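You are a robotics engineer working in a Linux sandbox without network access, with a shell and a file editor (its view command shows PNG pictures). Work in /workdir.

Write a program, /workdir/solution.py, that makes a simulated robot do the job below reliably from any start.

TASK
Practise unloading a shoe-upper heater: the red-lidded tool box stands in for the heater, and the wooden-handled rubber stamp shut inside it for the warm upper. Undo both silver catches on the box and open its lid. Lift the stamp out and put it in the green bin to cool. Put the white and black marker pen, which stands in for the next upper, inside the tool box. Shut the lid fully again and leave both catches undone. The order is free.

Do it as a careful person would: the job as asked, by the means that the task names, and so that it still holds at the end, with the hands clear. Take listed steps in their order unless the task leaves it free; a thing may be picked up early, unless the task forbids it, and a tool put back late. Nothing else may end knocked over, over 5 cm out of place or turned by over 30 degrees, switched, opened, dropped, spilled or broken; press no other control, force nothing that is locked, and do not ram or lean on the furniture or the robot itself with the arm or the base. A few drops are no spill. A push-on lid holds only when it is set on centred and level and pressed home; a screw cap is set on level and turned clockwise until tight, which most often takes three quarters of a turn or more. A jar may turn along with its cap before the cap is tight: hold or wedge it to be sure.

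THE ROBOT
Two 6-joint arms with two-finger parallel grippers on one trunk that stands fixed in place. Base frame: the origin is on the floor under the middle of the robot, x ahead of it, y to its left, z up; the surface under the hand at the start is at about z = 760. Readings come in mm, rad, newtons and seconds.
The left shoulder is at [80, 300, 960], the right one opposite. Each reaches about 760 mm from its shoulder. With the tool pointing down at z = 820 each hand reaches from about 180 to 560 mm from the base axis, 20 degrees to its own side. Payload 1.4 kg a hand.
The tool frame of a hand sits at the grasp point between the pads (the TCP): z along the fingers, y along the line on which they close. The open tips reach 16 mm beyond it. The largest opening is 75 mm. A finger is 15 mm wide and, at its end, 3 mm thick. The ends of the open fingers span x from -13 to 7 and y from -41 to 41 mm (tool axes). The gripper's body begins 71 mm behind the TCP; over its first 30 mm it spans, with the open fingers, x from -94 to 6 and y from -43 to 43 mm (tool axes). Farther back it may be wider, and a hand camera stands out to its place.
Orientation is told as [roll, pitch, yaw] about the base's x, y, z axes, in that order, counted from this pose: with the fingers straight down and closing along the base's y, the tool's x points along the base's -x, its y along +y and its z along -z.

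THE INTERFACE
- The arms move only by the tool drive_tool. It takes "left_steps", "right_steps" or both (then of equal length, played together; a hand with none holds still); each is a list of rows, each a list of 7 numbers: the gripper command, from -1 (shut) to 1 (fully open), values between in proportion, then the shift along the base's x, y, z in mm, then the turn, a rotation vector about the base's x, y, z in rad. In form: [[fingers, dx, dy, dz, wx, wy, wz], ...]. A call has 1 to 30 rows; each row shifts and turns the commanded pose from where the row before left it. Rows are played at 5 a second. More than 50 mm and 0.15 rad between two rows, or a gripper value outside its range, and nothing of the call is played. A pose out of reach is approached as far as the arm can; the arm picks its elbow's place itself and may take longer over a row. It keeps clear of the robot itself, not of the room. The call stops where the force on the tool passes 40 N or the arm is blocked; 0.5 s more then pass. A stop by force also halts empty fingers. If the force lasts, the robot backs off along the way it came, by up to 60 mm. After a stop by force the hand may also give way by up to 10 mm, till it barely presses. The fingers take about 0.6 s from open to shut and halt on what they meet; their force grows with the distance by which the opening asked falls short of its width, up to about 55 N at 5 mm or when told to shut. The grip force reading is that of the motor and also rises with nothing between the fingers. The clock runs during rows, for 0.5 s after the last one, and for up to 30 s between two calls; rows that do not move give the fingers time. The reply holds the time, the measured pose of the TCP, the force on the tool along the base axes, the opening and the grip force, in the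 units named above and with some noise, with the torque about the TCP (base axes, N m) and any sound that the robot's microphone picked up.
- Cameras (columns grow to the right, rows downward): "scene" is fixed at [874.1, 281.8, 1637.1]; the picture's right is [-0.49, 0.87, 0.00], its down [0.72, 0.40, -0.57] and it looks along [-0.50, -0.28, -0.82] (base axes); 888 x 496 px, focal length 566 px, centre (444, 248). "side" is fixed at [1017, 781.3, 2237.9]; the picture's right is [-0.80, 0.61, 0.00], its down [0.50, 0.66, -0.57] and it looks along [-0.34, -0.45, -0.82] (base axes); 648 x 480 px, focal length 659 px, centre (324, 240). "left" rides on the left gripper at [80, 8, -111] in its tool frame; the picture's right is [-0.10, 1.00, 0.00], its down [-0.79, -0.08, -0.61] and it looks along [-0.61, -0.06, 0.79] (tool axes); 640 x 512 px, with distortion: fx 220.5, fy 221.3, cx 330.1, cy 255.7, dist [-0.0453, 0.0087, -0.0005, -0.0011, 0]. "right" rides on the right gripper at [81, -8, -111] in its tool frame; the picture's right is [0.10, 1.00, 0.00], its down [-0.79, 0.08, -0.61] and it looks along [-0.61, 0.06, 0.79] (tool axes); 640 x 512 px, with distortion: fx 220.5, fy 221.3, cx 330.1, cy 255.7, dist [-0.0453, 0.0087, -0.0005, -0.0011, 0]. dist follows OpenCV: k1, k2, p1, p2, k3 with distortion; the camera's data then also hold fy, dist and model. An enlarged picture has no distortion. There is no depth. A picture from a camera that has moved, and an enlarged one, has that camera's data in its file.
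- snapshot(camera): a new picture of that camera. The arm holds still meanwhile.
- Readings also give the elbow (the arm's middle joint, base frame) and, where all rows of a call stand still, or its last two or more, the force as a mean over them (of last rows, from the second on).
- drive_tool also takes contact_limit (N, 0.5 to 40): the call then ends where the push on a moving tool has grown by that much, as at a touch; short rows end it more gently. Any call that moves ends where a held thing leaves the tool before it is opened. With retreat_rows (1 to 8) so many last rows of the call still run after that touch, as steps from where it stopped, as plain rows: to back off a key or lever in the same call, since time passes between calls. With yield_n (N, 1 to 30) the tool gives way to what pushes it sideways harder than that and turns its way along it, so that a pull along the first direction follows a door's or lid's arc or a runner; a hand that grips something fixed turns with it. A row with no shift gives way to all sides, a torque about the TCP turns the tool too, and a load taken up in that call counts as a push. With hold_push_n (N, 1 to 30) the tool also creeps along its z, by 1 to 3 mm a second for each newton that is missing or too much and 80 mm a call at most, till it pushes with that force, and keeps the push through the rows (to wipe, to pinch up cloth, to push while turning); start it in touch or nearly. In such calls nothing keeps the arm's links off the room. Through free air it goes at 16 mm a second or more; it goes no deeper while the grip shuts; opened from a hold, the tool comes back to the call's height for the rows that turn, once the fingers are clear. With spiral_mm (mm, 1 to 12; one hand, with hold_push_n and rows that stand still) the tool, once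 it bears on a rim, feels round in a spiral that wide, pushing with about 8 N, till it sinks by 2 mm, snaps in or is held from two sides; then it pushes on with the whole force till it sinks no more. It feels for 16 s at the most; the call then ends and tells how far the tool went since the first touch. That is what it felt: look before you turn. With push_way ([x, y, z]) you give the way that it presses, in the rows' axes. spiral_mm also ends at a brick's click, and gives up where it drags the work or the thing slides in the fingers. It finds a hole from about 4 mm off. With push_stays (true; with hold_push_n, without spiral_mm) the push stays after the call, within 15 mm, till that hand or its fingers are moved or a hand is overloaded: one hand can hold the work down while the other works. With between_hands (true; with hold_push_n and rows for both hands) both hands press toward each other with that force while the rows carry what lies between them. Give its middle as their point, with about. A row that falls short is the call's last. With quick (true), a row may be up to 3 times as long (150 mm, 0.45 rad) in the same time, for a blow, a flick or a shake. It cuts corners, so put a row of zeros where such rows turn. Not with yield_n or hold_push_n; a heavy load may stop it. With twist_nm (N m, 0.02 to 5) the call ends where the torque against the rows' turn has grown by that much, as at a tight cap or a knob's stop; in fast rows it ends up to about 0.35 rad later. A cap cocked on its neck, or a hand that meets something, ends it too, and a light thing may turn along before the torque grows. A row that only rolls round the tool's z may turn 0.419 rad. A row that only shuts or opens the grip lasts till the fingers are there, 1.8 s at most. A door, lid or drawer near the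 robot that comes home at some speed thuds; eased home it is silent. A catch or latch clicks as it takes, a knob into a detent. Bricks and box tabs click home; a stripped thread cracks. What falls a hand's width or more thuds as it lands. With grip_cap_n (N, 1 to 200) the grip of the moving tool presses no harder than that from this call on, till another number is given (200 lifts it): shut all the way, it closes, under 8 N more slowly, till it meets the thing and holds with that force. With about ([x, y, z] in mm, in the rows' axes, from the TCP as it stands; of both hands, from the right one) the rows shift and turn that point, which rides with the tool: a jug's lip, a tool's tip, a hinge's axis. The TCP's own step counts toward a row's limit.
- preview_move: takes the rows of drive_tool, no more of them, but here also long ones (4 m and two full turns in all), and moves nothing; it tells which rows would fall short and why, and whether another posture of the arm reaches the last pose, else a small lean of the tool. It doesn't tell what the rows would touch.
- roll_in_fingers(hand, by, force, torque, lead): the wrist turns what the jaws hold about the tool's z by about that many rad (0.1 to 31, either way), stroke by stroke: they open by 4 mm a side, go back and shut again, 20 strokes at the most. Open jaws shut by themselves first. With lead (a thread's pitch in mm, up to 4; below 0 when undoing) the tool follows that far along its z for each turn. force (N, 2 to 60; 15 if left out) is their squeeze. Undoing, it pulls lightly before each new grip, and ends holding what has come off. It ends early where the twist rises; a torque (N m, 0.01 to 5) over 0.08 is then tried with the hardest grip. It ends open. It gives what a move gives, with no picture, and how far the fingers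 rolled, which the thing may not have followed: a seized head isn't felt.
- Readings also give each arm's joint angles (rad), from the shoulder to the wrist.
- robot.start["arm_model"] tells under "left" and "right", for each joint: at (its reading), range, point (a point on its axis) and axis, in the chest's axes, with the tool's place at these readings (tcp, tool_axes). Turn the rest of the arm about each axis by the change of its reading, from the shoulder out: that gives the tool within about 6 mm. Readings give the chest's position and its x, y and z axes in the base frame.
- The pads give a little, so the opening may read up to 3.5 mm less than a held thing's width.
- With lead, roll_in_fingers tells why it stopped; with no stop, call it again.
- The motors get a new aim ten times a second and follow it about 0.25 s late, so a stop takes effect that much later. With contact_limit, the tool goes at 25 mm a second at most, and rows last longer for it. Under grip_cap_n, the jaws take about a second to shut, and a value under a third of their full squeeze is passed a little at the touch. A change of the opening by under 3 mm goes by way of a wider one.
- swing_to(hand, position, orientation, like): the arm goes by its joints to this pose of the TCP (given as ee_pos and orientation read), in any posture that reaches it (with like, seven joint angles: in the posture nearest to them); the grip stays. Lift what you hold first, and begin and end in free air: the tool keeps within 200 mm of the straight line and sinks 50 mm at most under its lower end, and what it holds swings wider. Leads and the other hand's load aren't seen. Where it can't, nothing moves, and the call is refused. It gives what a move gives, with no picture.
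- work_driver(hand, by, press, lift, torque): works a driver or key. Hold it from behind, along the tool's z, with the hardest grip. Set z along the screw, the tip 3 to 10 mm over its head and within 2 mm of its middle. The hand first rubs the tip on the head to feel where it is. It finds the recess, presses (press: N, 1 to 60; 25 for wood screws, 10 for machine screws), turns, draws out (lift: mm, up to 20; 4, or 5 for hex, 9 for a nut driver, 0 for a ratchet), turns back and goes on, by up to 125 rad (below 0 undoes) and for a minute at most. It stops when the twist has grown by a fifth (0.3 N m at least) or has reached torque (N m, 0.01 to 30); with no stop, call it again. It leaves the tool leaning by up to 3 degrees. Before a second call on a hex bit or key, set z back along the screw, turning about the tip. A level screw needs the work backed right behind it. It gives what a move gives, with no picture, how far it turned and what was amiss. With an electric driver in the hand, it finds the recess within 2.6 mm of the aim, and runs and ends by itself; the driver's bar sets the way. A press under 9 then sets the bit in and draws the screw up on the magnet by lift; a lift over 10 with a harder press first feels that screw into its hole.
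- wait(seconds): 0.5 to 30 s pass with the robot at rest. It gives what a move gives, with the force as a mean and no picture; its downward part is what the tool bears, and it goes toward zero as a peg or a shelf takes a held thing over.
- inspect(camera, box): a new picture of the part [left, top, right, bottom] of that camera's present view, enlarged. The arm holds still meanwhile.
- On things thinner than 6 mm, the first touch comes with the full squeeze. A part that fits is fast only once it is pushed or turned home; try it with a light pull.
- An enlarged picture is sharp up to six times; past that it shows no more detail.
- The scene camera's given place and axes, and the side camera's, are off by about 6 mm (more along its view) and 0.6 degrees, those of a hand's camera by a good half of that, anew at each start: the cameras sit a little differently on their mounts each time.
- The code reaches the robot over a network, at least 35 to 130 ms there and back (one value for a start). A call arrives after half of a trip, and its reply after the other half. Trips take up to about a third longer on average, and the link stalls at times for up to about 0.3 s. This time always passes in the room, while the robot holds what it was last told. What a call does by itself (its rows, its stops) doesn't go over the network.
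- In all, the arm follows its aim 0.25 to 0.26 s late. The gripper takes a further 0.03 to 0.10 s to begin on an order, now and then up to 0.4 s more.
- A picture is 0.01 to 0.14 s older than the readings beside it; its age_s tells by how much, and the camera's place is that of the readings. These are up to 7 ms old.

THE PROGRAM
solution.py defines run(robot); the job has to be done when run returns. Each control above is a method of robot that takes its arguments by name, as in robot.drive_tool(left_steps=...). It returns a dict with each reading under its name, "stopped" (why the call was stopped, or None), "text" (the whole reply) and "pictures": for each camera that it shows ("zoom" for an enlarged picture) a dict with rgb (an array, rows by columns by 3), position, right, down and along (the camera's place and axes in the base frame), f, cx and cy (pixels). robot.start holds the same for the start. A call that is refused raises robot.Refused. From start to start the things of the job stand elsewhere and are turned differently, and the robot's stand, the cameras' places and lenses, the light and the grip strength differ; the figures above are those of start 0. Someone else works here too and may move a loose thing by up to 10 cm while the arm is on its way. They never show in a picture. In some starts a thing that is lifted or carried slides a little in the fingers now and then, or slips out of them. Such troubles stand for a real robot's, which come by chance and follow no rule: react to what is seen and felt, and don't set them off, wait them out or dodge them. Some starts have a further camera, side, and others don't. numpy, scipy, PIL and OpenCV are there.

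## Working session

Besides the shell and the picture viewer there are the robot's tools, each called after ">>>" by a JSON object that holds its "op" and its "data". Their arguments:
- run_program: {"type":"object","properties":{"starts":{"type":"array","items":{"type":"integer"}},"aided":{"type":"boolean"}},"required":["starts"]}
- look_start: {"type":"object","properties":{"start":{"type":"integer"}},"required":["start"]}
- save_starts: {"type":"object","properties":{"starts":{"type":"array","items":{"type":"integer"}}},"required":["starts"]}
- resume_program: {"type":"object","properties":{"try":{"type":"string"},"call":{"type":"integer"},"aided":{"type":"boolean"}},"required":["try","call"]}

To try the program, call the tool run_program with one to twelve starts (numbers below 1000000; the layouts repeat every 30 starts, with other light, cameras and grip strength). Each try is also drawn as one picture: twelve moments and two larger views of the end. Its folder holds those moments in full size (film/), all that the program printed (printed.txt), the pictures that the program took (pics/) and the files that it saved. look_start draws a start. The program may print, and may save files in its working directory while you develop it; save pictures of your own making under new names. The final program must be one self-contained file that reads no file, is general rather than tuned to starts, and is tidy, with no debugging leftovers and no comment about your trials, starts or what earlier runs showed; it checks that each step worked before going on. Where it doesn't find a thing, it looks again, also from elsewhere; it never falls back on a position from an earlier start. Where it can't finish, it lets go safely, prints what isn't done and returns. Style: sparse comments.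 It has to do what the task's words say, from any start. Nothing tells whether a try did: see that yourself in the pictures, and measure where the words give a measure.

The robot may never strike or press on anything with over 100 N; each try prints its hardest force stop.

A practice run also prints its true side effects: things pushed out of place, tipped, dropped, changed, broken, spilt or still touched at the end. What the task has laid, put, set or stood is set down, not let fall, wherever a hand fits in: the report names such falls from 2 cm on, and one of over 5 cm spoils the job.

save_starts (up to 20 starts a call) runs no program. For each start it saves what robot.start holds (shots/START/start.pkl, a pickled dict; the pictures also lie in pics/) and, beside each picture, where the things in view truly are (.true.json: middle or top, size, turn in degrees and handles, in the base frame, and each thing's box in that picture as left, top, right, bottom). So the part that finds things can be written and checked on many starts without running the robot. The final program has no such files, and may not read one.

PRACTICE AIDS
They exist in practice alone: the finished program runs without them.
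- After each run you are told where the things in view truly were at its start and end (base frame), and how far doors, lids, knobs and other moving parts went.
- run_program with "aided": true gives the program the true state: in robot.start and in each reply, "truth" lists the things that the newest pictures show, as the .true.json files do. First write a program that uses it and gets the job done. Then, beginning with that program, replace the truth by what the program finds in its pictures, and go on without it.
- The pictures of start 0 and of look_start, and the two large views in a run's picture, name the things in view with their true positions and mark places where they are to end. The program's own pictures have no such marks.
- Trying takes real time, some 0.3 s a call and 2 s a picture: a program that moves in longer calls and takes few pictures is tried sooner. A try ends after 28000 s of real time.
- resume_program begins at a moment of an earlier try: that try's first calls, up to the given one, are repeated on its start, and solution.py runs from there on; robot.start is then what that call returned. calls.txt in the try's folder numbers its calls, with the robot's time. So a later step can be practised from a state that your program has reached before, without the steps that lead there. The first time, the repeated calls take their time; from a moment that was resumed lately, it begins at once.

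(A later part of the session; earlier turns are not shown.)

```bash
cd /workdir && cat src/carry.py src/job.py src/dbg.py
```

```text
GRIP_FORCE = 35
STOPS_ABOVE = (0, 32, 90)
CRAMPED = 10.0


def clearance_for(shape):
    return shape.widths[1] + 20


def rate_ways(space, tools, cost):
    """Costs of the ways down to tool poses; those that the hand already stands over come cheaper."""
    moves = ways_up(tools, (8, *STOPS_ABOVE[1:]))
    now = space.rig.tool(space.hand)
    away = np.linalg.norm(moves[:, 1:, :3, 3] - now[:3, 3], axis=-1).min(1) / 30
    away += np.linalg.norm(moves[:, 0, :3, :3] - now[:3, :3], axis=(1, 2)) / 0.4
    cost = np.tile(cost, 2) + np.minimum(away, 1.0)
    roomy = space.rate(moves, cost, 1, 8)
    return roomy if np.isfinite(roomy.min()) else space.rate(moves, cost, -2, 0) + CRAMPED


def grasp_options(scene, shape, lid=None):
    """For each hand: the costs of the grasps on a thing, the hand, the ways down to them and the thing in the tool."""
    grasps, cost, in_tool = GRASPS[shape](scene.where[shape])
    options = []
    for hand in SIDE:
        space = scene.space(hand, lid, shape)
        space.opening, space.load = clearance_for(shape), None
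        options.append((rate_ways(space, grasps, cost), hand, ways_up(grasps, STOPS_ABOVE), np.tile(in_tool, (2, 1, 1))))
    return options


def place_option(scene, hand, held, places, cost, lid=None):
    tools = places @ inverse(held.in_tool)
    space = scene.space(hand, lid, held.shape)
    space.opening, space.load = clearance_for(held.shape) - 8, bulk_of(held)
    return rate_ways(space, tools, cost), hand, ways_up(tools, STOPS_ABOVE)


def in_bin(scene, hand, held, carried):
    x, y = grid([-8, 0, 8], [-24, -12, 0, 12, 24])
    spots = apply(scene.where[BIN], np.c_[x, y, 0 * x + FLOOR - BIN_HEIGHT / 2])
    return place_option(scene, hand, held, *places_for(held, spots, (x / 10) ** 2 + (y / 25) ** 2, carried))


def in_box(scene, hand, held, carried):
    x, y = grid(np.arange(-75, 76, 25), np.arange(-30, 46, 15))
    spots = apply(scene.box, np.c_[x, y, 0 * x + FLOOR])
    return place_option(scene, hand, held, *places_for(held, spots, (x / 200) ** 2 + (y / 100) ** 2, carried))


def on_bench(scene, hand, held, carried):
    """Bare places beside the box that stay within reach when its lid is open."""
    x, y = grid(np.arange(240, 421, 15), np.arange(-90, 226, 15))
    places, cost = places_for(held, apply(scene.box, np.c_[x, y, 0 * x]), np.hypot(x - 290, y - 130) / 100, carried)
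    cost = cost + np.maximum(np.linalg.norm(places[:, :2, 3] - arm_root(hand)[:2], axis=1) - 560, 0) / 50
    keep = joints_for(hand, places @ inverse(held.in_tool))[1] > 0.15
    places, cost = places[keep], cost[keep]
    footprint = np.stack(grid(np.linspace(-1.15, 1.15, 9) * held.shape.size, [-24, 0, 24], [0]), 1)
    points = footprint @ np.swapaxes(places[:, :3, :3], 1, 2) + places[:, None, :3, 3]
    points[..., 2] = TABLE_Z
    cost = cost + 12 * (1 - scene.bareness(points)).mean(1)
    return place_option(scene, hand, held, places, cost, LID_OPEN)


def plan_grasp(scene, shape):
    options = grasp_options(scene, shape)
    if shape is STAMP:
        for costs, hand, ways, in_tool in options:
            onward, total = {}, np.full(len(costs), np.inf)
            for k in np.argsort(costs):
                if costs[k] >= total.min() or len(onward) > 15:
                    break
                lie = tuple(in_tool[k, :3, 2].round(2) + 0.0)
                if lie not in onward:
                    onward[lie] = in_bin(scene, hand, Held(shape, in_tool[k]), scene.where[shape][:3, :3])[0].min() - 1
                total[k] = costs[k] + onward[lie]
            costs[:] = total
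    if all(np.isinf(option[0].min()) for option in options):
        scene.lose(shape, scene.where[shape])
    k, hand, ways, in_tool = cheapest(options, f"the {shape.name} can't be grasped where it lies")
    note("   grasp", hand, k, in_tool[k, :3, 3], "z", ways[k, 0, :3, 2] @ scene.box[:3, :3] * 10, "y", ways[k, 0, :3, 1] @ scene.box[:3, :3] * 10)
    return hand, ways[k], in_tool[k]


def approach(scene, plan, shapes):
    """Brings a hand down a planned way to its last stop, looking and planning anew at each."""
    stop = None
    for _ in range(7):
        hand, way, *rest = plan()
        shift, angle = gap_between(scene.rig.tool(hand), way[stop or 2])
        stop = stop - 1 if stop and shift < 22 and angle < 0.3 else 2
        if stop == 0:
            scene.rig.settle(hand, way[1])
            return (hand, way, *rest)
        if stop == 1:
            if not scene.rig.held[hand]:
                scene.rig.set_fingers(hand, clearance_for(shapes[-1]))
            scene.rig.glide(hand, way[1], 15)
        else:
            scene.reach(hand, way[2])
        scene.look_again(hand, shapes, forget=stop == 2)
        if scene.where[shapes[-1]] is None:
            raise Trouble(f"the {shapes[-1].name} is no longer where it was")
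    raise Trouble(f"the hand doesn't get over the {shapes[-1].name}")


def grips(rig, hand, shape):
    return shape.widths[0] < rig.opening(hand) < shape.widths[1]


def pick(scene, shape):
    rig = scene.rig
    hand, way, in_tool = approach(scene, lambda: plan_grasp(scene, shape), (BIN, shape))
    rig.glide(hand, way[0], 8)
    if scene.where[shape][2, 3] < TABLE_Z + 30:
        rig.track(hand, [shifted(way[0], -2 * UP)], -1.5 * UP)
    else:
        rig.settle(hand, way[0], 2)
    note("down", (rig.tool(hand) - way[0])[:3, 3])
    rig.set_fingers(hand, 0, GRIP_FORCE)
    note("gripped", rig.opening(hand), (rig.tool(hand) - way[0])[:3, 3])
    if not grips(rig, hand, shape):
        rig.set_fingers(hand, clearance_for(shape))
        rig.glide(hand, way[2], 15)
        raise Trouble(f"the grip missed the {shape.name}")
    rig.held[hand], scene.where[shape], scene.set_down[shape] = Held(shape, in_tool), None, False
    rig.glide(hand, way[2], 15)


def put(scene, hand, destination):
    """Sets down what a hand holds, lets go once it bears, and looks where it has come to rest."""
    rig, held = scene.rig, scene.rig.held[hand]
    carried = (rig.tool(hand) @ held.in_tool)[:3, :3]

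    def plan():
        k, _, ways = cheapest([destination(scene, hand, held, carried)], f"there is no way to set the {held.shape.name} down")
        note("   place", apply(inverse(scene.box) @ ways[k, 0], held.in_tool[:3, 3]), "z", ways[k, 0, :3, 2] @ scene.box[:3, :3] * 10, "y", ways[k, 0, :3, 1] @ scene.box[:3, :3] * 10)
        return hand, ways[k]

    _, way = approach(scene, plan, (BIN,))
    rig.glide(hand, way[0], 8)
    rig.track(hand, [shifted(way[0], -3 * UP)], -1.0 * UP)
    note("set down", (rig.tool(hand) - way[0])[:3, 3], rig.lag(hand))
    if rig.tool(hand)[2, 3] > way[0, 2, 3] + 18:
        rig.glide(hand, way[2], 15)
        raise Trouble(f"the {held.shape.name} met something on its way down")
    rig.set_fingers(hand, 0, 5)
    rig.release(hand, clearance_for(held.shape) - 8)
    scene.where[held.shape], scene.set_down[held.shape] = way[0] @ held.in_tool, True
    rig.glide(hand, way[2], 12)
    rig.set_fingers(hand, FULL_OPENING)
    scene.look_again(hand, (BIN, held.shape))


def put_below(scene, hand):
    """Lowers what a hand holds onto whatever is under it."""
    rig, shape = scene.rig, scene.rig.held[hand].shape
    way = shifted(rig.tool(hand), np.outer(np.arange(0, 600, 3), -UP))
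    q, slack = joints_for(hand, way)
    lowest = way[((slack > 0) & (scene.space(hand).gap(q) > 0)).argmin()]
    rig.glide(hand, lowest, 8)
    rig.release(hand, clearance_for(shape))
    scene.lose(shape, lowest)
    rig.glide(hand, way[0])


def plan_handover(scene, giver):
    """Poses of both tools with the pen between them over the box, and the pen's pose in the taker."""
    taker, in_giver = other(giver), scene.rig.held[giver].in_tool
    along, pitch, lean, flip = grid(np.arange(-48, 49, 8), [10, 20], [-125, -105, -90, 90, 105, 125], [0, 180])
    takes = on_bar(along, np.where(flip, 1, -1) * pitch, lean, flip, 13)
    given, radii = tool_balls(30)[:, :3], tool_balls(30)[:, 3]
    room = np.array([(np.linalg.norm(apply(in_giver @ T, tool_balls(50)[:, :3])[:, None] - given, axis=-1)
                      - radii[:, None] - radii).min() for T in takes])
    cost = (along / 40) ** 2 + ((np.abs(lean) - 90) / 40) ** 2 + np.where(room > 6, np.maximum(16 - room, 0) / 6, np.inf)
    best = [k for side in (-1, 1) for way in (0, 180)
            for k in np.argsort(np.where((np.sign(lean) == side) & (flip == way), cost, np.inf))[:2]]
    k, x, y, z, yaw, rise, roll = grid(best, [60, 130], [-70, -20], [190, 240], np.arange(0, 360, 20),
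                                       np.arange(-40, 41, 20), np.arange(-80, 81, 20))
    pens = scene.box @ pose(euler("ZYX", yaw, rise, roll), np.c_[x, y, z])
    moves = {giver: (pens @ inverse(in_giver))[:, None] @ pose(p=np.outer([0, -70], UP)),
             taker: (pens @ takes[k])[:, None] @ pose(p=np.outer([0, -70], UP))}
    cost = cost[k] + (rise / 60) ** 2 + (z - 190) / 100
    for hand in SIDE:
        q, slack = joints_for(hand, moves[hand])
        cost = np.where(slack.min(1) > 0.15, cost + np.linalg.norm((q[:, 0] - REST) * JOINT_COST, axis=1), np.inf)
    picks = np.argsort(cost)[:600]
    cost = cost[picks] + sum(scene.space(hand).rate(moves[hand][picks], np.zeros(len(picks)), 25, 25) for hand in SIDE)
    for n in picks[np.argsort(cost)[:np.isfinite(cost).sum()]]:
        (a, ra), (b, rb) = (arm_balls(hand, joints_for(hand, moves[hand][n, 0])[0], 30) for hand in SIDE)
        if (np.linalg.norm(a[FINGERS:, None] - b[FINGERS:], axis=-1) - ra[FINGERS:, None] - rb[FINGERS:]).min() > 20:
            note("handover", [v[k[n]] for v in (along, pitch, lean, flip, room.round())], [v[n] for v in (x, y, z, yaw, rise, roll)])
            return moves[giver][n], moves[taker][n], inverse(takes[k[n]]) @ pose(euler("XYZ", lean[k[n]], 0, 0))
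    raise Trouble("the hands can't meet to pass the pen")


def pass_pen(scene, giver):
    rig, taker = scene.rig, other(giver)
    (give, give_back), (take, take_back), in_taker = plan_handover(scene, giver)
    scene.reach(giver, give)
    rig.look(giver)
    rig.settle(giver, give)
    scene.swing(taker, joints_for(taker, take_back)[0])
    rig.look(taker)
    rig.set_fingers(taker, 50)
    take = rig.tool(giver) @ inverse(give) @ take
    rig.glide(taker, take)
    rig.settle(taker, take, 2)
    rig.set_fingers(taker, 0, GRIP_FORCE)
    note("taken", rig.opening(taker), rig.opening(giver), rig.lag(taker), rig.lag(giver))
    if not grips(rig, taker, PEN):
        rig.set_fingers(taker, 50)
        rig.glide(taker, take_back, 20)
        raise Trouble("the other hand missed the pen")
    rig.held[taker] = Held(PEN, in_taker)
    rig.release(giver, 32)
    rig.glide(giver, give_back, 20)
    rig.set_fingers(giver, FULL_OPENING)


def slide_box(scene, goal):
    """Slides the shut box over the bench by its handle."""
    rig = scene.rig
    along, pitch, lean, flip = grid([-20, 0, 20], np.arange(-50, 51, 10), np.arange(-30, 31, 5), [0, 180])
    grasps = shifted(on_bar(along, pitch, lean, flip), HANDLE)
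    moves = np.stack([box @ shifted(grasps, height * UP) for box in (scene.box, goal) for height in (0, 45)], 1)
    cost = np.abs(along) / 60 + (pitch / 40) ** 2 + (lean / 10) ** 2
    k, hand = cheapest([(scene.space(hand).rate(moves, cost), hand) for hand in SIDE], "the box's handle is out of reach")
    grasp, above = grasps[k], shifted(grasps[k], 45 * UP)
    note("slide", hand, along[k], pitch[k], lean[k], flip[k])
    scene.come_to_box(hand, scene.box @ above)
    rig.set_fingers(hand, 44)
    rig.settle(hand, scene.box @ above, 2)
    rig.glide(hand, scene.box @ grasp)
    rig.track(hand, [scene.box @ grasp], -0.7 * UP)
    rig.set_fingers(hand, 0, GRIP_FORCE)
    in_tool = inverse(rig.tool(hand)) @ scene.box
    note("handle", rig.opening(hand), rig.lag(hand))
    try:
        for force in (3, 4.5, 6):
            way = (goal - rig.tool(hand) @ in_tool)[:3] @ [*HANDLE, 1] * [1, 1, 0]
            if np.linalg.norm(way) < 10 or rig.opening(hand) < 10:
                break
            rig.glide(hand, goal @ inverse(in_tool), 8, force * unit(way))
            note("slid", rig.opening(hand), rig.lag(hand), (goal - rig.tool(hand) @ in_tool)[:3, 3])
    finally:
        box = rig.tool(hand) @ in_tool @ pose(p=HANDLE)
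        scene.belief.reset("box", [*box[:2, 3], np.arctan2(box[1, 0], box[0, 0])], [12, 12, 0.04])
        rig.track(hand, [rig.tool(hand)])
        rig.release(hand, 44)
        rig.glide(hand, shifted(rig.tool(hand), 45 * UP))
        rig.set_fingers(hand, FULL_OPENING)
        scene.read_lid(hand)
    if gap_between(scene.box, goal)[0] > 20:
        raise Trouble("the tool box didn't slide as meant")
class Job:
    """Each task picks its next step from what is seen and held, so that a failed step is simply made up for."""

    def __init__(self, robot):
        self.scene = Scene(robot)
        self.rig = self.scene.rig
        self.surveyed = False

    def holder(self):
        """The hand that still holds something; an empty one is opened."""
        rig = self.rig
        for hand, held in rig.held.items():
            if held and not grips(rig, hand, held.shape):
                self.scene.lose(held.shape, rig.tool(hand))
                rig.held[hand] = None
            if not rig.held[hand] and rig.asked[hand] < FULL_OPENING:
                rig.set_fingers(hand, FULL_OPENING)
        return next((hand for hand in SIDE if rig.held[hand]), None)

    def undo_catches(self):
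        if self.scene.box_is_aside:
            slide_box(self.scene, self.scene.home)
        for x in CATCH_X[::-1]:
            undo_catch(self.scene, x)

    def open_box(self):
        self.undo_catches()
        open_lid(self.scene)

    def pen_cost(self, lid):
        return min(option[0].min() for option in grasp_options(self.scene, PEN, lid))

    def look_round(self, holder):
        if not self.surveyed:
            self.scene.survey()
            self.surveyed = True
        if self.scene.where[BIN] is None:
            self.scene.seek(BIN)
        return True

    def lay_pen_ready(self, holder):
        """Moves the pen if the open lid would be in the way of grasping it; for that the box may have to go aside."""
        scene = self.scene
        if holder:
            put(scene, holder, on_bench)
        elif scene.where[PEN] is None:
            scene.seek(PEN)
        elif scene.lid_is_open or scene.pen_is_in_box() or self.pen_cost(LID_OPEN) < min(self.pen_cost(0) + 2, CRAMPED):
            return True
        elif self.pen_cost(0) > CRAMPED and not scene.box_is_aside:
            slide_box(scene, scene.home @ pose(p=[-88, -10, 0]))
        else:
            pick(scene, PEN)

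    def unload(self, holder):
        scene = self.scene
        if holder:
            put(scene, holder, in_bin)
        elif scene.set_down[STAMP] and scene.stamp_is_in_bin():
            return True
        elif not scene.lid_is_open:
            self.open_box()
        elif scene.where[STAMP] is None:
            scene.seek(STAMP)
        else:
            pick(scene, STAMP)

    def load(self, holder):
        scene = self.scene
        if scene.set_down[PEN] and scene.pen_is_in_box():
            return True
        elif not scene.lid_is_open:
            if self.lay_pen_ready(holder):
                self.open_box()
        elif holder == "right":
            pass_pen(scene, holder)
        elif holder:
            put(scene, holder, in_box)
        elif scene.where[PEN] is None:
            scene.seek(PEN)
        elif self.pen_cost(LID_OPEN) > CRAMPED and not scene.pen_is_in_box():
            shut_lid(scene)
        else:
            pick(scene, PEN)

    def close_box(self, holder):
        if self.scene.lid_is_open:
            shut_lid(self.scene)
        self.undo_catches()
        if self.scene.lid_is_ajar():
            open_lid(self.scene)
            shut_lid(self.scene)
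            raise Trouble("the lid stood ajar")
        return True

    def let_go(self, holder):
        if not holder:
            return True
        try:
            put(self.scene, holder, on_bench)
        except Trouble:
            if self.holder():
                put_below(self.scene, holder)

    def stand_clear(self, holder):
        for hand in SIDE:
            self.scene.swing(hand, REST)
        return True

    def attempt(self, task):
        """Repeats a task's step until it tells that the task is done, or has failed too often."""
        if skipped(task.__name__): return True
        troubles = 0
        for _ in range(25):
            try:
                checkpoint(self, task.__name__)
                if task(self.holder()):
                    return True
            except (Trouble, ValueError, self.rig.robot.Refused) as trouble:
                print(f"A step failed: {trouble}.")
                note("TROUBLE", trouble)
                troubles += 1
                if troubles == 5:
                    break
        return False

    def work(self):
        to_do = {self.unload: "moving the stamp from the tool box to the green bin",
                 self.load: "putting the marker pen in the tool box",
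                 self.close_box: "leaving the lid shut with both catches undone"}
        if self.attempt(self.look_round):
            self.attempt(self.lay_pen_ready)
            for task in (self.unload, self.load, self.unload, self.load, self.close_box, self.close_box):
                if task in to_do and self.attempt(self.let_go) and self.attempt(task):
                    del to_do[task]
            self.attempt(self.stand_clear)
        for task in to_do.values():
            print(f"Not done: {task}.")
import pickle, time
np.set_printoptions(precision=1, suppress=True, linewidth=170)
DBG = dict(views=[], calls=[], truth={}, out=open('notes.txt', 'w'), n=0)
def note(*a, level=1, view=None, camera=None, rig=None, cand=None):
    if view is not None:
        DBG['views'].append(dict(n=DBG['n'], camera=camera, T=view.T.copy(), box=rig.belief.box, lid=rig.belief.lid, fitted=getattr(view,'fitted',None),
            q={h: rig.joints(h) for h in SIDE}, op={h: rig.opening(h) for h in SIDE}, load={h: bulk_of(rig.held[h]) for h in SIDE}))
        return
    print(DBG['n'], *a, file=DBG['out'], flush=True)
    if level < 1: print(*a)
class Recorder:
    def __init__(s, robot):
        s.r = robot; s.start = robot.start; s.Refused = robot.Refused; s.keep('start', {}, robot.start)
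    def keep(s, name, kw, o):
        for t in o.get('truth', []): DBG['truth'][t['name']] = t
        c = {k: v for k, v in o.items() if k != 'pictures'}
        c['pictures'] = {k: {a: b for a, b in p.items() if a != 'rgb'} for k, p in o.get('pictures', {}).items()}
        DBG['calls'].append((name, kw, c))
        if o.get('heard'): note('heard', o['heard'])
        if o.get('stopped'): note('stopped', o['stopped'])
    def __getattr__(s, name):
        def f(**kw):
            o = getattr(s.r, name)(**kw); DBG['n'] += 1; s.keep(name, kw, o); return o
        return f
def dump():
    pickle.dump({k: DBG[k] for k in ('views', 'calls')}, open('log.pkl', 'wb'))
TN = {'marker pen': 'marker pen', 'stamp': 'rubber stamp', 'green bin': 'counting bin'}
def off(scene, shape):
    T = scene.where[shape]; t = DBG['truth'].get(TN[shape.name])
    if T is None: return None
    s = f"{apply(inverse(scene.box), T[:3, 3])} up {T[2,2]:.1f}"
    if t: s += f" err {T[:3, 3] - t['centre']} yaw {(np.degrees(np.arctan2(T[1, 0], T[0, 0])) - t['yaw'] + 90) % 180 - 90:.0f}"
    return s
def truth(scene):
    T = DBG['truth']; b = scene.box
    s = f"box {b[:2, 3]} {np.degrees(np.arctan2(b[1, 0], b[0, 0])):.1f}"
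    if 'tool box lid' in T and 'tool box' in T:
        a = np.radians(T['tool box']['yaw']); p = np.array(T['tool box lid']['pivot'])[:2] - 106 * np.array([-np.sin(a), np.cos(a)])
        s += f" true {p} {T['tool box']['yaw']} " + str([T[n]['now'] for n in ['left tool box catch', 'right tool box catch', 'tool box lid'] if n in T])
    return s
def note_lid(st, tag):
    rig, h = st.rig, st.hand
    if DBG.get('lidpics'): rig.robot.snapshot(camera='scene')
    T = inverse(st.scene.box) @ rig.tool(h); tip = apply(T, [0, -np.sign(T[2, 1]) * rig.opening(h) / 2, 16]); e = tip - st.depth() * T[:3, 2] - HINGE
    note('@', tag, 'tip', tip, 'depth', st.depth(), f'a {np.degrees(np.arctan2(e[2], -e[1])):.1f}', 'lag', (rig.lag(h) @ st.scene.box[:3, :3])[1:], rig.opening(h), truth(st.scene) if DBG.get('lidpics') else '')
BYSHAPE = ('where', 'lost_at', 'set_down')
class Done(BaseException): pass
def skipped(task):
    if DBG.get('resume') not in (None, task): return True
    DBG['resume'] = None
def checkpoint(job, task):
    DBG['task'] = task; checkpoint0(job); DBG['steps'] -= 1
    if DBG['steps'] < 0: raise Done
def checkpoint0(job):
    rig, sc = job.rig, job.scene; r = rig.robot
    st = dict(n=DBG['n'], task=DBG['task'], job={k: v for k, v in job.__dict__.items() if k not in ('rig', 'scene')},
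              scene={k: v for k, v in sc.__dict__.items() if k not in ('rig', 'belief', 'bench_views') + BYSHAPE}, byshape={k: {s.name: T for s, T in getattr(sc, k).items()} for k in BYSHAPE},
              rig={k: v for k, v in rig.__dict__.items() if k not in ('belief', 'robot', 'held', 'now')}, now={k: v for k, v in rig.now.items() if k != 'pictures'},
              held={h: v and (v.shape.name, *v[1:]) for h, v in rig.held.items()}, belief=rig.belief.__dict__)
    pickle.dump(st, open(f"{DBG['n']}.ckpt", 'wb')); note('== checkpoint')
    if getattr(sc, 'bench_views', None) and not DBG.get('bv'): DBG['bv'] = 1; pickle.dump([v.__dict__ for v in sc.bench_views], open('bv.pkl', 'wb'))
def restore(robot, folder, n):
    import os
    st = pickle.load(open(f'/workdir/runs/{folder}/{n}.ckpt', 'rb')); S = {s.name: s for s in (PEN, STAMP, BIN)}
    r = Recorder(robot); r.start = dict(st['now'], pictures={c: None for c in st['rig']['fixed_cameras']}); job = Job(r); DBG['n'] = n
    job.__dict__.update(st['job']); job.scene.__dict__.update(st['scene']); job.rig.__dict__.update(st['rig']); job.rig.belief.__dict__.update(st['belief'])
    for a, d in st['byshape'].items(): setattr(job.scene, a, {S[k]: T for k, T in d.items()})
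    DBG['resume'] = st['task']; job.rig.held = {h: v and Held(S[v[0]], *v[1:]) for h, v in st['held'].items()}
    if os.path.exists(f'/workdir/runs/{folder}/bv.pkl'):
        for d in pickle.load(open(f'/workdir/runs/{folder}/bv.pkl', 'rb')):
            v = View.__new__(View); v.__dict__.update(d); job.scene.bench_views.append(v)
    return job
```

```bash
cd /workdir/tools && cat el.py && python3 el.py 30 0.72 | tail -70; cat ed.py; cat ov.py
```

```text
from prod import *
np.set_printoptions(precision=2,suppress=True,linewidth=200)
lo=int(sys.argv[1]); thr=float(sys.argv[2])
for f in sorted(glob.glob('/workdir/runs/0*/log.pkl')):
    run=f.split('/')[-2]
    if int(run[:3])<lo or not os.path.exists(f.replace('log.pkl','0.ckpt')): continue
    C=pickle.load(open(f,'rb'))['calls']
    aim={h:tool_pose(h,Q(C[0][2],h)) for h in SIDE}; rows=[]
    for i,(n,kw,c) in enumerate(C):
        if n!='drive_tool': continue
        h='left' if 'left_steps' in kw else 'right'; m=9
        for r in kw[h+'_steps']:
            aim[h]=pose(turn(r[4:])@aim[h][:3,:3],aim[h][:3,3]+r[1:4]); m=min(m,joints_for(h,aim[h])[0][2])
        q=joints_for(h,aim[h])[0]
        if min(m,Q(c,h)[2])<thr: rows.append(f"{i}{h[0]}:{m:.2f}/{q[2]:.2f}/{Q(c,h)[2]:.2f} {np.linalg.norm(tool_pose(h,Q(c,h))[:3,3]-aim[h][:3,3]):.0f}")
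        if c['stopped']: aim={h:tool_pose(h,Q(c,h)) for h in SIDE}
    if rows: print(run,' | '.join(rows))
032_start10 18r:0.69/0.69/0.70 6 | 21r:0.65/0.65/0.68 5 | 22r:0.54/0.54/0.53 5 | 23r:0.54/0.54/0.56 13 | 24r:0.54/0.54/0.52 13 | 25r:0.60/0.75/0.74 9 | 26r:0.71/2.03/2.01 1
032_start11 81r:0.72/0.79/0.78 7
032_start12 89l:0.71/0.81/0.80 4
032_start14 68l:0.67/0.67/0.67 3 | 69l:0.67/0.67/0.67 3 | 75l:0.71/0.71/0.71 3 | 156l:0.72/0.72/0.73 6 | 159l:0.64/0.64/0.66 4 | 162l:0.62/0.62/0.62 4 | 163l:0.65/0.65/0.62 4 | 164l:0.67/0.67/0.66 7 | 165l:0.64/0.64/0.62 7 | 166l:0.66/0.66/0.64 4 | 167l:0.54/0.54/0.48 7 | 168l:0.54/0.54/0.52 16 | 169l:0.54/0.54/0.51 16 | 170l:0.54/0.54/0.50 22 | 171l:0.57/0.75/0.73 9
032_start6 97l:0.71/0.71/0.71 5 | 98l:0.71/0.71/0.71 5 | 107l:0.64/0.90/0.88 2 | 166l:0.67/0.67/0.70 5 | 181l:0.67/0.67/0.69 10 | 182l:0.67/0.67/0.69 7 | 185l:0.72/1.22/1.22 9 | 192l:0.72/0.72/0.72 9 | 193l:0.72/0.72/0.72 4
032_start9 76l:0.68/0.68/0.66 2 | 79l:0.55/0.74/0.74 5 | 137l:0.57/0.57/0.53 7 | 140l:0.60/0.72/0.72 7 | 143l:0.71/0.71/0.70 3 | 144l:0.72/0.72/0.71 8 | 146l:0.71/0.71/0.70 9 | 147l:0.73/0.73/0.72 5 | 149l:0.75/0.75/0.71 17 | 151l:0.75/0.75/0.71 23 | 152l:0.57/0.57/0.51 8 | 153l:0.57/0.57/0.55 8 | 156l:0.58/1.32/1.31 5
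034_start15 80l:0.66/0.66/0.68 3 | 81l:0.66/0.66/0.68 6 | 89l:0.67/0.67/0.68 4 | 167l:0.67/0.67/0.69 6 | 168l:0.67/0.67/0.69 15 | 169l:0.67/0.67/0.66 15 | 170l:0.67/0.67/0.67 21
034_start16 116r:0.68/2.12/2.11 2
034_start17 97r:0.55/0.55/0.54 3 | 100r:0.57/0.70/0.68 2 | 103r:0.70/0.70/0.69 5 | 104r:0.72/0.75/0.74 7 | 110r:0.67/0.67/0.67 12
034_start18 120l:0.69/0.69/0.73 5 | 121l:0.69/0.69/0.72 4 | 197l:0.54/0.54/0.53 5 | 200l:0.58/0.67/0.67 8 | 203l:0.66/0.66/0.68 5 | 204l:0.64/0.64/0.66 3 | 205l:0.67/0.67/0.68 6 | 206l:0.65/0.65/0.67 9 | 207l:0.65/0.65/0.66 10 | 208l:0.67/0.68/0.71 9 | 209l:0.68/0.68/0.69 13 | 210l:0.68/0.68/0.69 14 | 211l:0.68/0.68/0.68 20 | 212l:0.54/0.54/0.55 6 | 213l:0.54/0.54/0.53 3 | 216l:0.54/1.29/1.30 9
034_start27 27l:0.72/0.72/0.70 6 | 50r:0.69/0.69/0.70 8 | 56r:0.68/0.68/0.69 11 | 62r:0.68/0.68/0.68 10 | 65r:0.72/1.55/1.54 4 | 79l:0.69/0.69/0.70 3 | 83l:0.71/1.29/1.31 7 | 247l:0.63/0.63/0.64 3 | 270r:0.67/0.67/0.64 5 | 281r:0.67/0.67/0.68 5 | 290r:0.67/0.67/0.69 3 | 304r:0.54/0.54/0.31 5 | 305r:0.54/0.54/0.34 4 | 306r:0.54/0.54/0.27 18 | 307r:0.59/1.19/1.21 12 | 318r:0.60/0.60/0.63 6 | 319r:0.61/0.61/0.62 15 | 320r:0.61/0.61/0.61 16 | 321r:0.61/0.61/0.63 13 | 341l:0.64/0.64/0.65 4 | 345l:0.66/1.29/1.32 10 | 399r:0.57/0.57/0.61 9 | 400r:0.58/0.58/0.62 21 | 401r:0.58/0.58/0.62 18 | 420l:0.73/0.73/0.67 4 | 423l:0.71/0.76/0.71 5 | 431l:0.71/0.71/0.66 4 | 432l:0.73/0.73/0.66 7 | 433l:0.73/0.73/0.67 8 | 434l:0.73/0.73/0.67 12 | 435l:0.70/0.73/0.67 11 | 436l:0.73/0.73/0.67 11 | 439l:0.70/1.26/1.25 14
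035_start19 32r:0.63/0.63/0.62 5 | 33r:0.65/0.65/0.64 14 | 34r:0.65/0.65/0.65 13 | 35r:0.71/0.85/0.84 10
035_start23 155l:0.70/0.70/0.72 3 | 156l:0.71/0.71/0.71 9 | 157l:0.71/0.71/0.71 10 | 158l:0.71/0.71/0.71 13
035_start26 310l:0.72/0.72/0.71 9 | 311l:0.72/0.72/0.72 6
035_start28 184l:0.70/0.70/0.70 3 | 187l:0.57/0.57/0.55 5 | 188l:0.60/0.60/0.58 10 | 189l:0.60/0.60/0.58 11 | 190l:0.60/0.60/0.57 17 | 191l:0.64/0.82/0.82 9
035_start57 42r:0.67/0.67/0.69 13 | 43r:0.68/0.68/0.66 30 | 44r:0.68/0.68/0.66 20 | 45r:0.68/0.68/0.65 34 | 50r:0.70/0.70/0.74 5 | 55r:0.69/0.69/0.70 8 | 180r:0.70/0.70/0.69 4 | 183r:0.70/0.70/0.69 4 | 184r:0.64/0.72/0.73 9 | 192r:0.63/0.63/0.66 6 | 193r:0.67/0.67/0.67 1 | 194r:0.67/0.67/0.69 7 | 195r:0.67/0.67/0.69 7 | 196r:0.67/0.67/0.67 5 | 197r:0.67/0.67/0.68 5 | 198r:0.67/0.67/0.68 5 | 199r:0.63/0.75/0.76 9 | 250l:0.55/0.55/0.34 10 | 254l:0.63/0.89/0.78 12 | 263l:0.78/0.78/0.67 6 | 264l:0.78/0.78/0.67 5 | 265l:0.54/0.54/0.47 39 | 269l:0.54/1.56/1.76 40 | 285r:0.72/1.55/1.54 3 | 302l:0.66/0.66/0.73 42
036_start0 95l:0.66/0.87/0.87 5
036_start24 113l:0.54/0.54/0.30 10 | 114l:0.54/0.54/0.27 9 | 203l:0.54/0.54/0.48 8 | 206l:0.54/0.54/0.40 11 | 209l:0.54/0.54/0.44 11 | 210l:0.54/0.54/0.43 12 | 211l:0.54/0.54/0.38 7 | 212l:0.54/0.54/0.45 13 | 213l:0.54/0.54/0.45 20 | 214l:0.54/0.54/0.54 35 | 215l:0.54/0.54/0.47 17 | 216l:0.54/0.54/0.43 22 | 217l:0.54/0.54/0.48 26 | 218l:0.54/0.54/0.44 5 | 219l:0.54/0.54/0.48 9 | 222l:0.54/1.49/1.47 7 | 260r:0.72/0.72/0.89 13 | 261r:0.61/0.61/0.91 27 | 263r:0.67/0.67/0.97 26 | 264r:0.54/0.54/0.94 27 | 265r:0.69/0.69/0.98 26 | 266r:0.61/0.61/0.95 27 | 267r:0.54/0.54/0.94 30 | 268r:0.63/0.63/1.03 31 | 269r:0.54/0.54/0.98 32 | 270r:0.54/0.54/0.97 30 | 271r:0.56/0.56/1.01 39 | 272r:0.54/0.54/0.93 40 | 273r:0.54/0.54/0.95 52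 | 274r:0.54/0.54/0.95 52 | 278r:0.60/1.38/1.21 51
036_start25 108l:0.71/0.79/0.78 2
036_start26 178l:0.69/0.69/0.75 7 | 179l:0.69/0.69/0.74 5
036_start27 19l:0.71/0.71/0.69 5 | 23l:0.71/0.71/0.69 5 | 25l:0.71/0.71/0.69 3 | 27l:0.71/0.71/0.70 9 | 59r:0.54/0.54/0.47 3 | 60r:0.55/0.55/0.53 18 | 61r:0.55/0.55/0.52 13 | 62r:0.70/1.32/1.30 10 | 81l:0.67/0.67/0.69 4 | 82l:0.67/0.67/0.69 3 | 86l:0.71/1.31/1.30 4 | 167r:0.74/0.74/0.71 3 | 175r:0.69/0.69/0.63 5 | 176r:0.73/0.73/0.68 8 | 177r:0.73/0.73/0.72 12 | 178r:0.73/0.73/0.71 5 | 221r:0.54/0.54/0.48 6 | 222r:0.54/0.54/0.47 18 | 223r:0.54/0.54/0.46 14 | 224r:0.64/1.16/1.16 12 | 240l:0.71/0.71/0.69 5 | 243l:0.69/0.74/0.72 9 | 251l:0.67/0.67/0.67 5 | 252l:0.70/0.70/0.70 9 | 253l:0.70/0.70/0.69 8 | 254l:0.70/0.70/0.69 13 | 255l:0.67/0.71/0.69 10 | 256l:0.71/0.71/0.69 11 | 259l:0.67/1.29/1.28 11
036_start29 89l:0.65/0.65/0.68 3 | 92l:0.57/0.80/0.79 3
036_start87 46r:0.54/0.54/0.39 5 | 47r:0.54/0.54/0.41 21 | 48r:0.54/0.54/0.41 15 | 49r:0.65/1.27/1.29 21 | 82l:0.65/0.65/0.68 3 | 83l:0.65/0.65/0.68 3 | 87l:0.68/1.32/1.30 5 | 164r:0.62/0.62/0.62 3 | 167r:0.64/0.64/0.61 1 | 168r:0.54/0.54/0.55 8 | 169r:0.54/0.54/0.53 5 | 170r:0.54/0.54/0.53 6 | 171r:0.55/0.55/0.56 10 | 172r:0.54/0.54/0.56 6 | 173r:0.54/0.54/0.52 1 | 174r:0.58/0.68/0.70 11 | 175r:0.61/1.69/1.68 4 | 193r:0.54/0.54/0.36 4 | 196r:0.54/0.54/0.38 1 | 197r:0.57/0.88/0.87 6 | 200r:0.68/0.68/0.65 12 | 203r:0.68/0.68/0.65 11 | 238l:0.71/0.71/0.72 4 | 239l:0.71/0.71/0.72 4
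039_start24 103l:0.54/0.54/0.37 89 | 104l:0.54/0.54/0.31 26 | 105l:0.54/1.26/1.32 7 | 189l:0.54/0.54/0.31 5 | 193l:0.54/0.63/0.63 30 | 197l:0.62/0.62/0.61 4 | 198l:0.63/0.63/0.66 7 | 199l:0.60/0.60/0.58 2 | 200l:0.65/0.65/0.64 5 | 201l:0.62/0.62/0.63 3 | 202l:0.63/0.69/0.68 9 | 203l:0.70/0.70/0.70 19 | 204l:0.70/0.70/0.70 19 | 205l:0.70/0.70/0.67 27 | 206l:0.54/0.54/0.37 17 | 207l:0.54/0.54/0.30 5 | 211l:0.54/1.49/1.52 11 | 249l:0.54/0.54/0.32 88 | 250l:0.54/0.54/0.31 6 | 251l:0.54/0.73/0.75 60 | 289l:0.66/0.66/0.68 30 | 290l:0.67/0.67/0.68 6 | 291l:0.67/0.67/0.69 4 | 292l:0.54/0.54/0.29 17 | 293l:0.54/0.54/0.28 5 | 298l:0.54/1.84/1.84 3
039_start28 219l:0.65/0.65/0.66 7 | 220l:0.67/0.67/0.64 17 | 221l:0.67/0.67/0.65 17 | 222l:0.67/0.67/0.64 24 | 223l:0.68/0.86/0.86 6 | 232l:0.69/0.69/0.71 7 | 233l:0.69/0.69/0.70 3
039_start34 13r:0.69/0.69/0.69 5 | 16r:0.70/1.55/1.55 2 | 329r:0.72/0.72/0.73 8 | 334r:0.54/0.54/0.44 9 | 335r:0.54/0.54/0.46 26 | 336r:0.54/0.54/0.44 25 | 337r:0.54/0.97/0.97 10
039_start48 134l:0.68/0.68/0.70 5 | 135l:0.68/0.68/0.70 3 | 136l:0.71/1.29/1.28 10 | 229l:0.72/0.72/0.74 5 | 233l:0.71/0.71/0.72 6 | 235l:0.71/0.71/0.70 3 | 237l:0.72/0.72/0.72 2 | 238l:0.62/0.62/0.63 6 | 239l:0.65/0.65/0.64 14 | 240l:0.65/0.65/0.63 14 | 241l:0.65/0.65/0.64 18 | 242l:0.66/0.79/0.80 8 | 247l:0.70/1.25/1.25 8 | 254l:0.67/0.67/0.68 9 | 255l:0.67/0.67/0.68 6 | 256l:0.70/0.93/0.93 16
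040_start117 57r:0.54/0.54/0.53 10 | 58r:0.55/0.55/0.55 26 | 59r:0.55/0.55/0.55 26 | 60r:0.59/1.37/1.37 9 | 95l:0.67/0.67/0.69 6 | 96l:0.67/0.67/0.69 5 | 101l:0.68/1.33/1.33 6 | 199r:0.71/0.71/0.72 8 | 200r:0.71/0.71/0.71 7 | 201r:0.71/0.71/0.71 8 | 237r:0.69/1.45/1.46 8
040_start24 163l:0.54/0.54/0.47 37 | 164l:0.54/0.54/0.47 5 | 165l:0.54/1.28/1.30 20 | 247l:0.56/0.92/0.93 5 | 251l:0.61/0.61/0.56 5 | 255l:0.54/0.54/0.43 9 | 256l:0.54/0.54/0.55 35 | 257l:0.55/0.91/0.93 18 | 261l:0.61/0.61/0.56 8 | 265l:0.65/0.65/0.64 3 | 266l:0.62/0.62/0.56 5 | 267l:0.65/0.65/0.62 12 | 268l:0.65/0.65/0.63 7 | 269l:0.62/0.62/0.61 5 | 270l:0.54/0.54/0.49 12 | 271l:0.54/0.54/0.52 24 | 272l:0.54/0.54/0.51 18 | 273l:0.54/0.54/0.48 25 | 274l:0.55/0.91/0.93 17
040_start34 15r:0.69/0.69/0.69 4 | 18r:0.70/1.55/1.55 3 | 126r:0.61/0.61/0.59 6 | 127r:0.64/0.64/0.62 3 | 128r:0.64/0.64/0.64 12 | 129r:0.61/0.61/0.64 19 | 130r:0.60/0.60/0.60 7 | 131r:0.62/0.62/0.63 3 | 132r:0.62/0.62/0.62 3 | 133r:0.65/1.20/1.20 11 | 169r:0.54/0.54/0.55 9 | 170r:0.54/0.54/0.53 23 | 171r:0.54/0.54/0.53 21 | 172r:0.55/0.98/0.98 11
040_start39 125l:0.64/0.64/0.65 3 | 129l:0.54/0.70/0.71 8 | 133l:0.70/0.70/0.71 6 | 134l:0.72/0.79/0.79 5 | 208l:0.63/0.63/0.61 9 | 212l:0.64/1.53/1.52 3 | 240l:0.62/0.62/0.61 10 | 244l:0.64/1.53/1.52 3 | 324l:0.62/0.62/0.60 7 | 328l:0.63/1.53/1.52 5 | 356l:0.62/0.62/0.62 5 | 360l:0.64/1.53/1.52 5 | 388l:0.62/0.62/0.55 4 | 392l:0.63/1.53/1.52 5 | 420l:0.61/0.61/0.59 7 | 424l:0.63/1.53/1.53 4 | 475l:0.60/0.60/0.59 2 | 476l:0.59/0.59/0.61 2 | 480l:0.61/0.69/0.69 4 | 484l:0.69/0.69/0.65 3 | 485l:0.72/0.72/0.67 5 | 486l:0.72/0.72/0.69 10 | 487l:0.68/0.68/0.67 12 | 488l:0.70/0.70/0.65 9 | 489l:0.67/0.68/0.68 5 | 490l:0.69/0.69/0.67 12 | 491l:0.69/0.69/0.66 12 | 492l:0.69/0.69/0.69 19 | 493l:0.59/0.59/0.58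 10 | 494l:0.59/0.59/0.59 8 | 498l:0.60/1.28/1.27 8 | 503l:0.71/0.71/0.70 6 | 504l:0.71/0.71/0.69 6
040_start47 115r:0.68/0.68/0.69 5 | 119r:0.68/0.68/0.67 5 | 120r:0.69/0.81/0.82 6 | 130r:0.70/0.70/0.69 5
040_start54 243r:0.63/0.63/0.65 6 | 248r:0.63/0.63/0.65 5 | 249r:0.65/0.96/0.95 5 | 296l:0.55/0.55/0.53 7 | 297l:0.55/0.55/0.53 2 | 298l:0.58/1.32/1.34 27 | 381l:0.55/0.55/0.57 6 | 385l:0.54/0.54/0.47 6 | 389l:0.54/0.54/0.56 3 | 390l:0.54/0.54/0.48 6 | 391l:0.54/0.54/0.55 6 | 392l:0.54/0.54/0.46 2 | 393l:0.55/0.55/0.57 2 | 394l:0.54/0.54/0.55 9 | 395l:0.54/0.54/0.54 19 | 396l:0.54/0.54/0.48 21 | 397l:0.54/0.54/0.49 23 | 398l:0.54/0.55/0.60 9 | 399l:0.55/0.55/0.55 6 | 403l:0.55/1.50/1.48 4
def sub(f,a,b):
    f='/workdir/src/'+f+'.py' if '/' not in f else f
    s=open(f).read(); assert s.count(a)==1,(f,s.count(a),a); open(f,'w').write(s.replace(a,b))
from prod import *
# ov.py run n,n,n [cols] [w] : views with hidden mask outline
run=sys.argv[1]; ns=eval('['+sys.argv[2]+']'); ims=[]
for v in runviews(run):
    if v['n'] in ns:
        w=mkview(v); im=w.rgb.copy()
        cs,_=cv2.findContours(np.uint8(w.hidden),cv2.RETR_LIST,cv2.CHAIN_APPROX_NONE); cv2.drawContours(im,cs,-1,(0,200,255),1)
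        a,b,k=box_edges(apply(inverse(v['box']),w.eye),v['lid'])
        for p in w.project(apply(v['box'],a)): cv2.circle(im,(int(p[0]+.5),int(p[1]+.5)),1,(255,255,0),-1)
        cv2.putText(im,f"{v['n']} {v['camera']} {v['fitted']}",(5,25),0,0.8,(255,255,0),2); ims.append(im)
cols=int(sys.argv[3]) if len(sys.argv)>3 else 3; W=int(sys.argv[4]) if len(sys.argv)>4 else 540
save('/workdir/v/a.png',tile(ims,cols,(W,int(W*.8))))
```

```bash
cd /workdir && ./nn 40.39 150 300 | cut -c1-200 | head -90
```

```text
151 green bin [315.7 -118.6 795] match 0.94 share 0.64 [4077]
151 green bin [316 -118.3 795] match 0.95 share 0.66 [4367]
151 again green bin [315.3 -66.1 35] up 1.0 err [10 -0.3 0] yaw 1
151 place [315.3 -66.1 43] z [0.5 2.5 -9.7] y [1.7 9.5 2.6]
155 set down [-1.5 1.4 -5] [0.9 2.8 3.5]
162 green bin [316.3 -118 795] match 0.84 share 0.82 [4780]
162 green bin [316.5 -117.8 795] match 0.84 share 0.82 [4559]
162 again green bin [314.6 -66.1 35] up 1.0 err [10.5 0.2 0] yaw 1
162 stamp [316.7 -116.1 803] match 0.93 share 0.93 [3102, 1525, 2190]
162 stamp [186.9 -86.9 799] match 0.74 share 0.37 [404, 344, 357]
162 stamp [316.6 -116.4 803] match 0.93 share 0.94 [3071]
162 again stamp [313.5 -67 43] up 1.0 err [10.6 -1.4 0] yaw 0
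162 == checkpoint
162 == checkpoint
162 == checkpoint
162 grasp right 3283 [-21.7 0 12.8] z [-1.7 -0.1 -9.8] y [0.9 -10 0]
167 green bin [316.1 -117.5 795] match 0.83 share 0.69 [3788]
167 green bin [315.8 -117.8 795] match 0.83 share 0.70 [3970]
167 again green bin [315 -66.6 35] up 1.0 err [9.8 0.2 0] yaw 0
167 marker pen [420.3 -226.9 769] match 0.55 share 0.57 [130]
167 marker pen [420.1 -227.4 769] match 0.55 share 0.57 [130]
167 again marker pen [319.1 84.6 9] up 1.0 err [16.1 3.6 0] yaw 2
167 grasp right 31129 [-21.7 0 12.8] z [-1.7 -0.2 -9.8] y [1.4 -9.9 0]
172 green bin [318.5 -116.7 795] match 0.85 share 0.70 [3664]
172 green bin [318.9 -116.9 795] match 0.85 share 0.71 [4000]
172 again green bin [312.2 -65.1 35] up 1.0 err [12.9 1.1 0] yaw 0
172 marker pen [422.4 -226.6 769] match 0.62 share 0.58 [79]
172 marker pen [425 -222.5 769] match 0.62 share 0.59 [75]
172 again marker pen [312.2 84.6 9] up 1.0 err [21 8.5 0] yaw -0
172 grasp right 31129 [-21.7 0 12.8] z [-1.7 -0.2 -9.8] y [1 -10 0]
176 down [-0.9 -1 -1.4]
177 gripped 16.6 [-2.3 0.5 -1.4]
178 stopped stopped in row 10 (right hand): the held thing left the tool; the commanded pose is now the measured one
179 TROUBLE stopped in row 10 (right hand): the held thing left the tool; the commanded pose is now the measured one
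179 == checkpoint
184 marker pen [406.6 -239.1 769] match 0.60 share 0.64 [242]
184 marker pen [218.4 -219.7 769] match 0.48 share 0.41 [326]
184 marker pen [342 -480.8 769] match 0.40 share 0.01 [3]
184 marker pen [200.4 107.8 769] match 0.52 share 0.07 [53]
184 seek marker pen None
188 marker pen [405.4 -237.2 769] match 0.53 share 0.44 [397]
188 marker pen [161.7 -407.9 769] match 0.45 share 0.00 [0]
188 seek marker pen None
192 marker pen [406.8 -242.8 769] match 0.58 share 0.66 [477]
192 seek marker pen None
196 marker pen [406.3 -243.3 769] match 0.55 share 0.59 [288]
196 marker pen [194.7 -258.9 769] match 0.43 share 0.31 [114]
196 marker pen [193.8 -257.5 769] match 0.42 share 0.30 [96]
196 seek marker pen None
201 marker pen [406.7 -235.9 769] match 0.62 share 0.49 [218]
201 seek marker pen None
206 marker pen [412.6 -237 769] match 0.67 share 0.16 [66]
206 marker pen [192.8 -256.8 769] match 0.55 share 0.29 [85]
206 marker pen [192.4 -257.7 769] match 0.54 share 0.28 [70]
206 marker pen [191.4 -254.9 769] match 0.55 share 0.28 [76]
206 marker pen [190.6 -258.2 769] match 0.55 share 0.29 [81]
206 seek marker pen None
211 seek marker pen None
211 TROUBLE the marker pen can't be found
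211 == checkpoint
216 marker pen [405.4 -239.2 769] match 0.59 share 0.63 [226]
216 marker pen [219.2 -219.7 769] match 0.46 share 0.41 [331]
216 marker pen [202.6 107.4 769] match 0.51 share 0.08 [47]
216 seek marker pen None
220 marker pen [406.1 -239.5 769] match 0.53 share 0.43 [406]
220 marker pen [156.1 -428 769] match 0.40 share 0.01 [0]
220 seek marker pen None
224 marker pen [408.9 -241.4 769] match 0.58 share 0.66 [471]
224 seek marker pen None
228 marker pen [406.8 -242.8 769] match 0.56 share 0.59 [267]
228 marker pen [198.9 -252.2 769] match 0.44 share 0.30 [84]
228 marker pen [197.5 -256.1 769] match 0.44 share 0.31 [102]
228 seek marker pen None
233 marker pen [405.9 -238.7 769] match 0.64 share 0.52 [257]
233 seek marker pen None
238 marker pen [413 -236.9 769] match 0.69 share 0.18 [51]
238 marker pen [201.1 123.7 769] match 0.40 share 0.07 [17]
238 marker pen [191.4 -258.2 769] match 0.56 share 0.29 [96]
238 marker pen [191.9 -256.2 769] match 0.56 share 0.28 [95]
238 seek marker pen None
243 marker pen [511.1 -393.7 769] match 0.46 share 0.09 [84]
243 seek marker pen None
243 TROUBLE the marker pen can't be found
243 == checkpoint
248 marker pen [406.1 -238.6 769] match 0.57 share 0.62 [228]
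248 marker pen [216.4 -219.7 769] match 0.42 share 0.40 [317]
248 marker pen [339.7 -481.7 769] match 0.42 share 0.01 [5]
248 seek marker pen None
252 marker pen [406.1 -238.8 769] match 0.53 share 0.43 [366]
252 marker pen [158 -389.1 769] match 0.50 share 0.00 [0]
```

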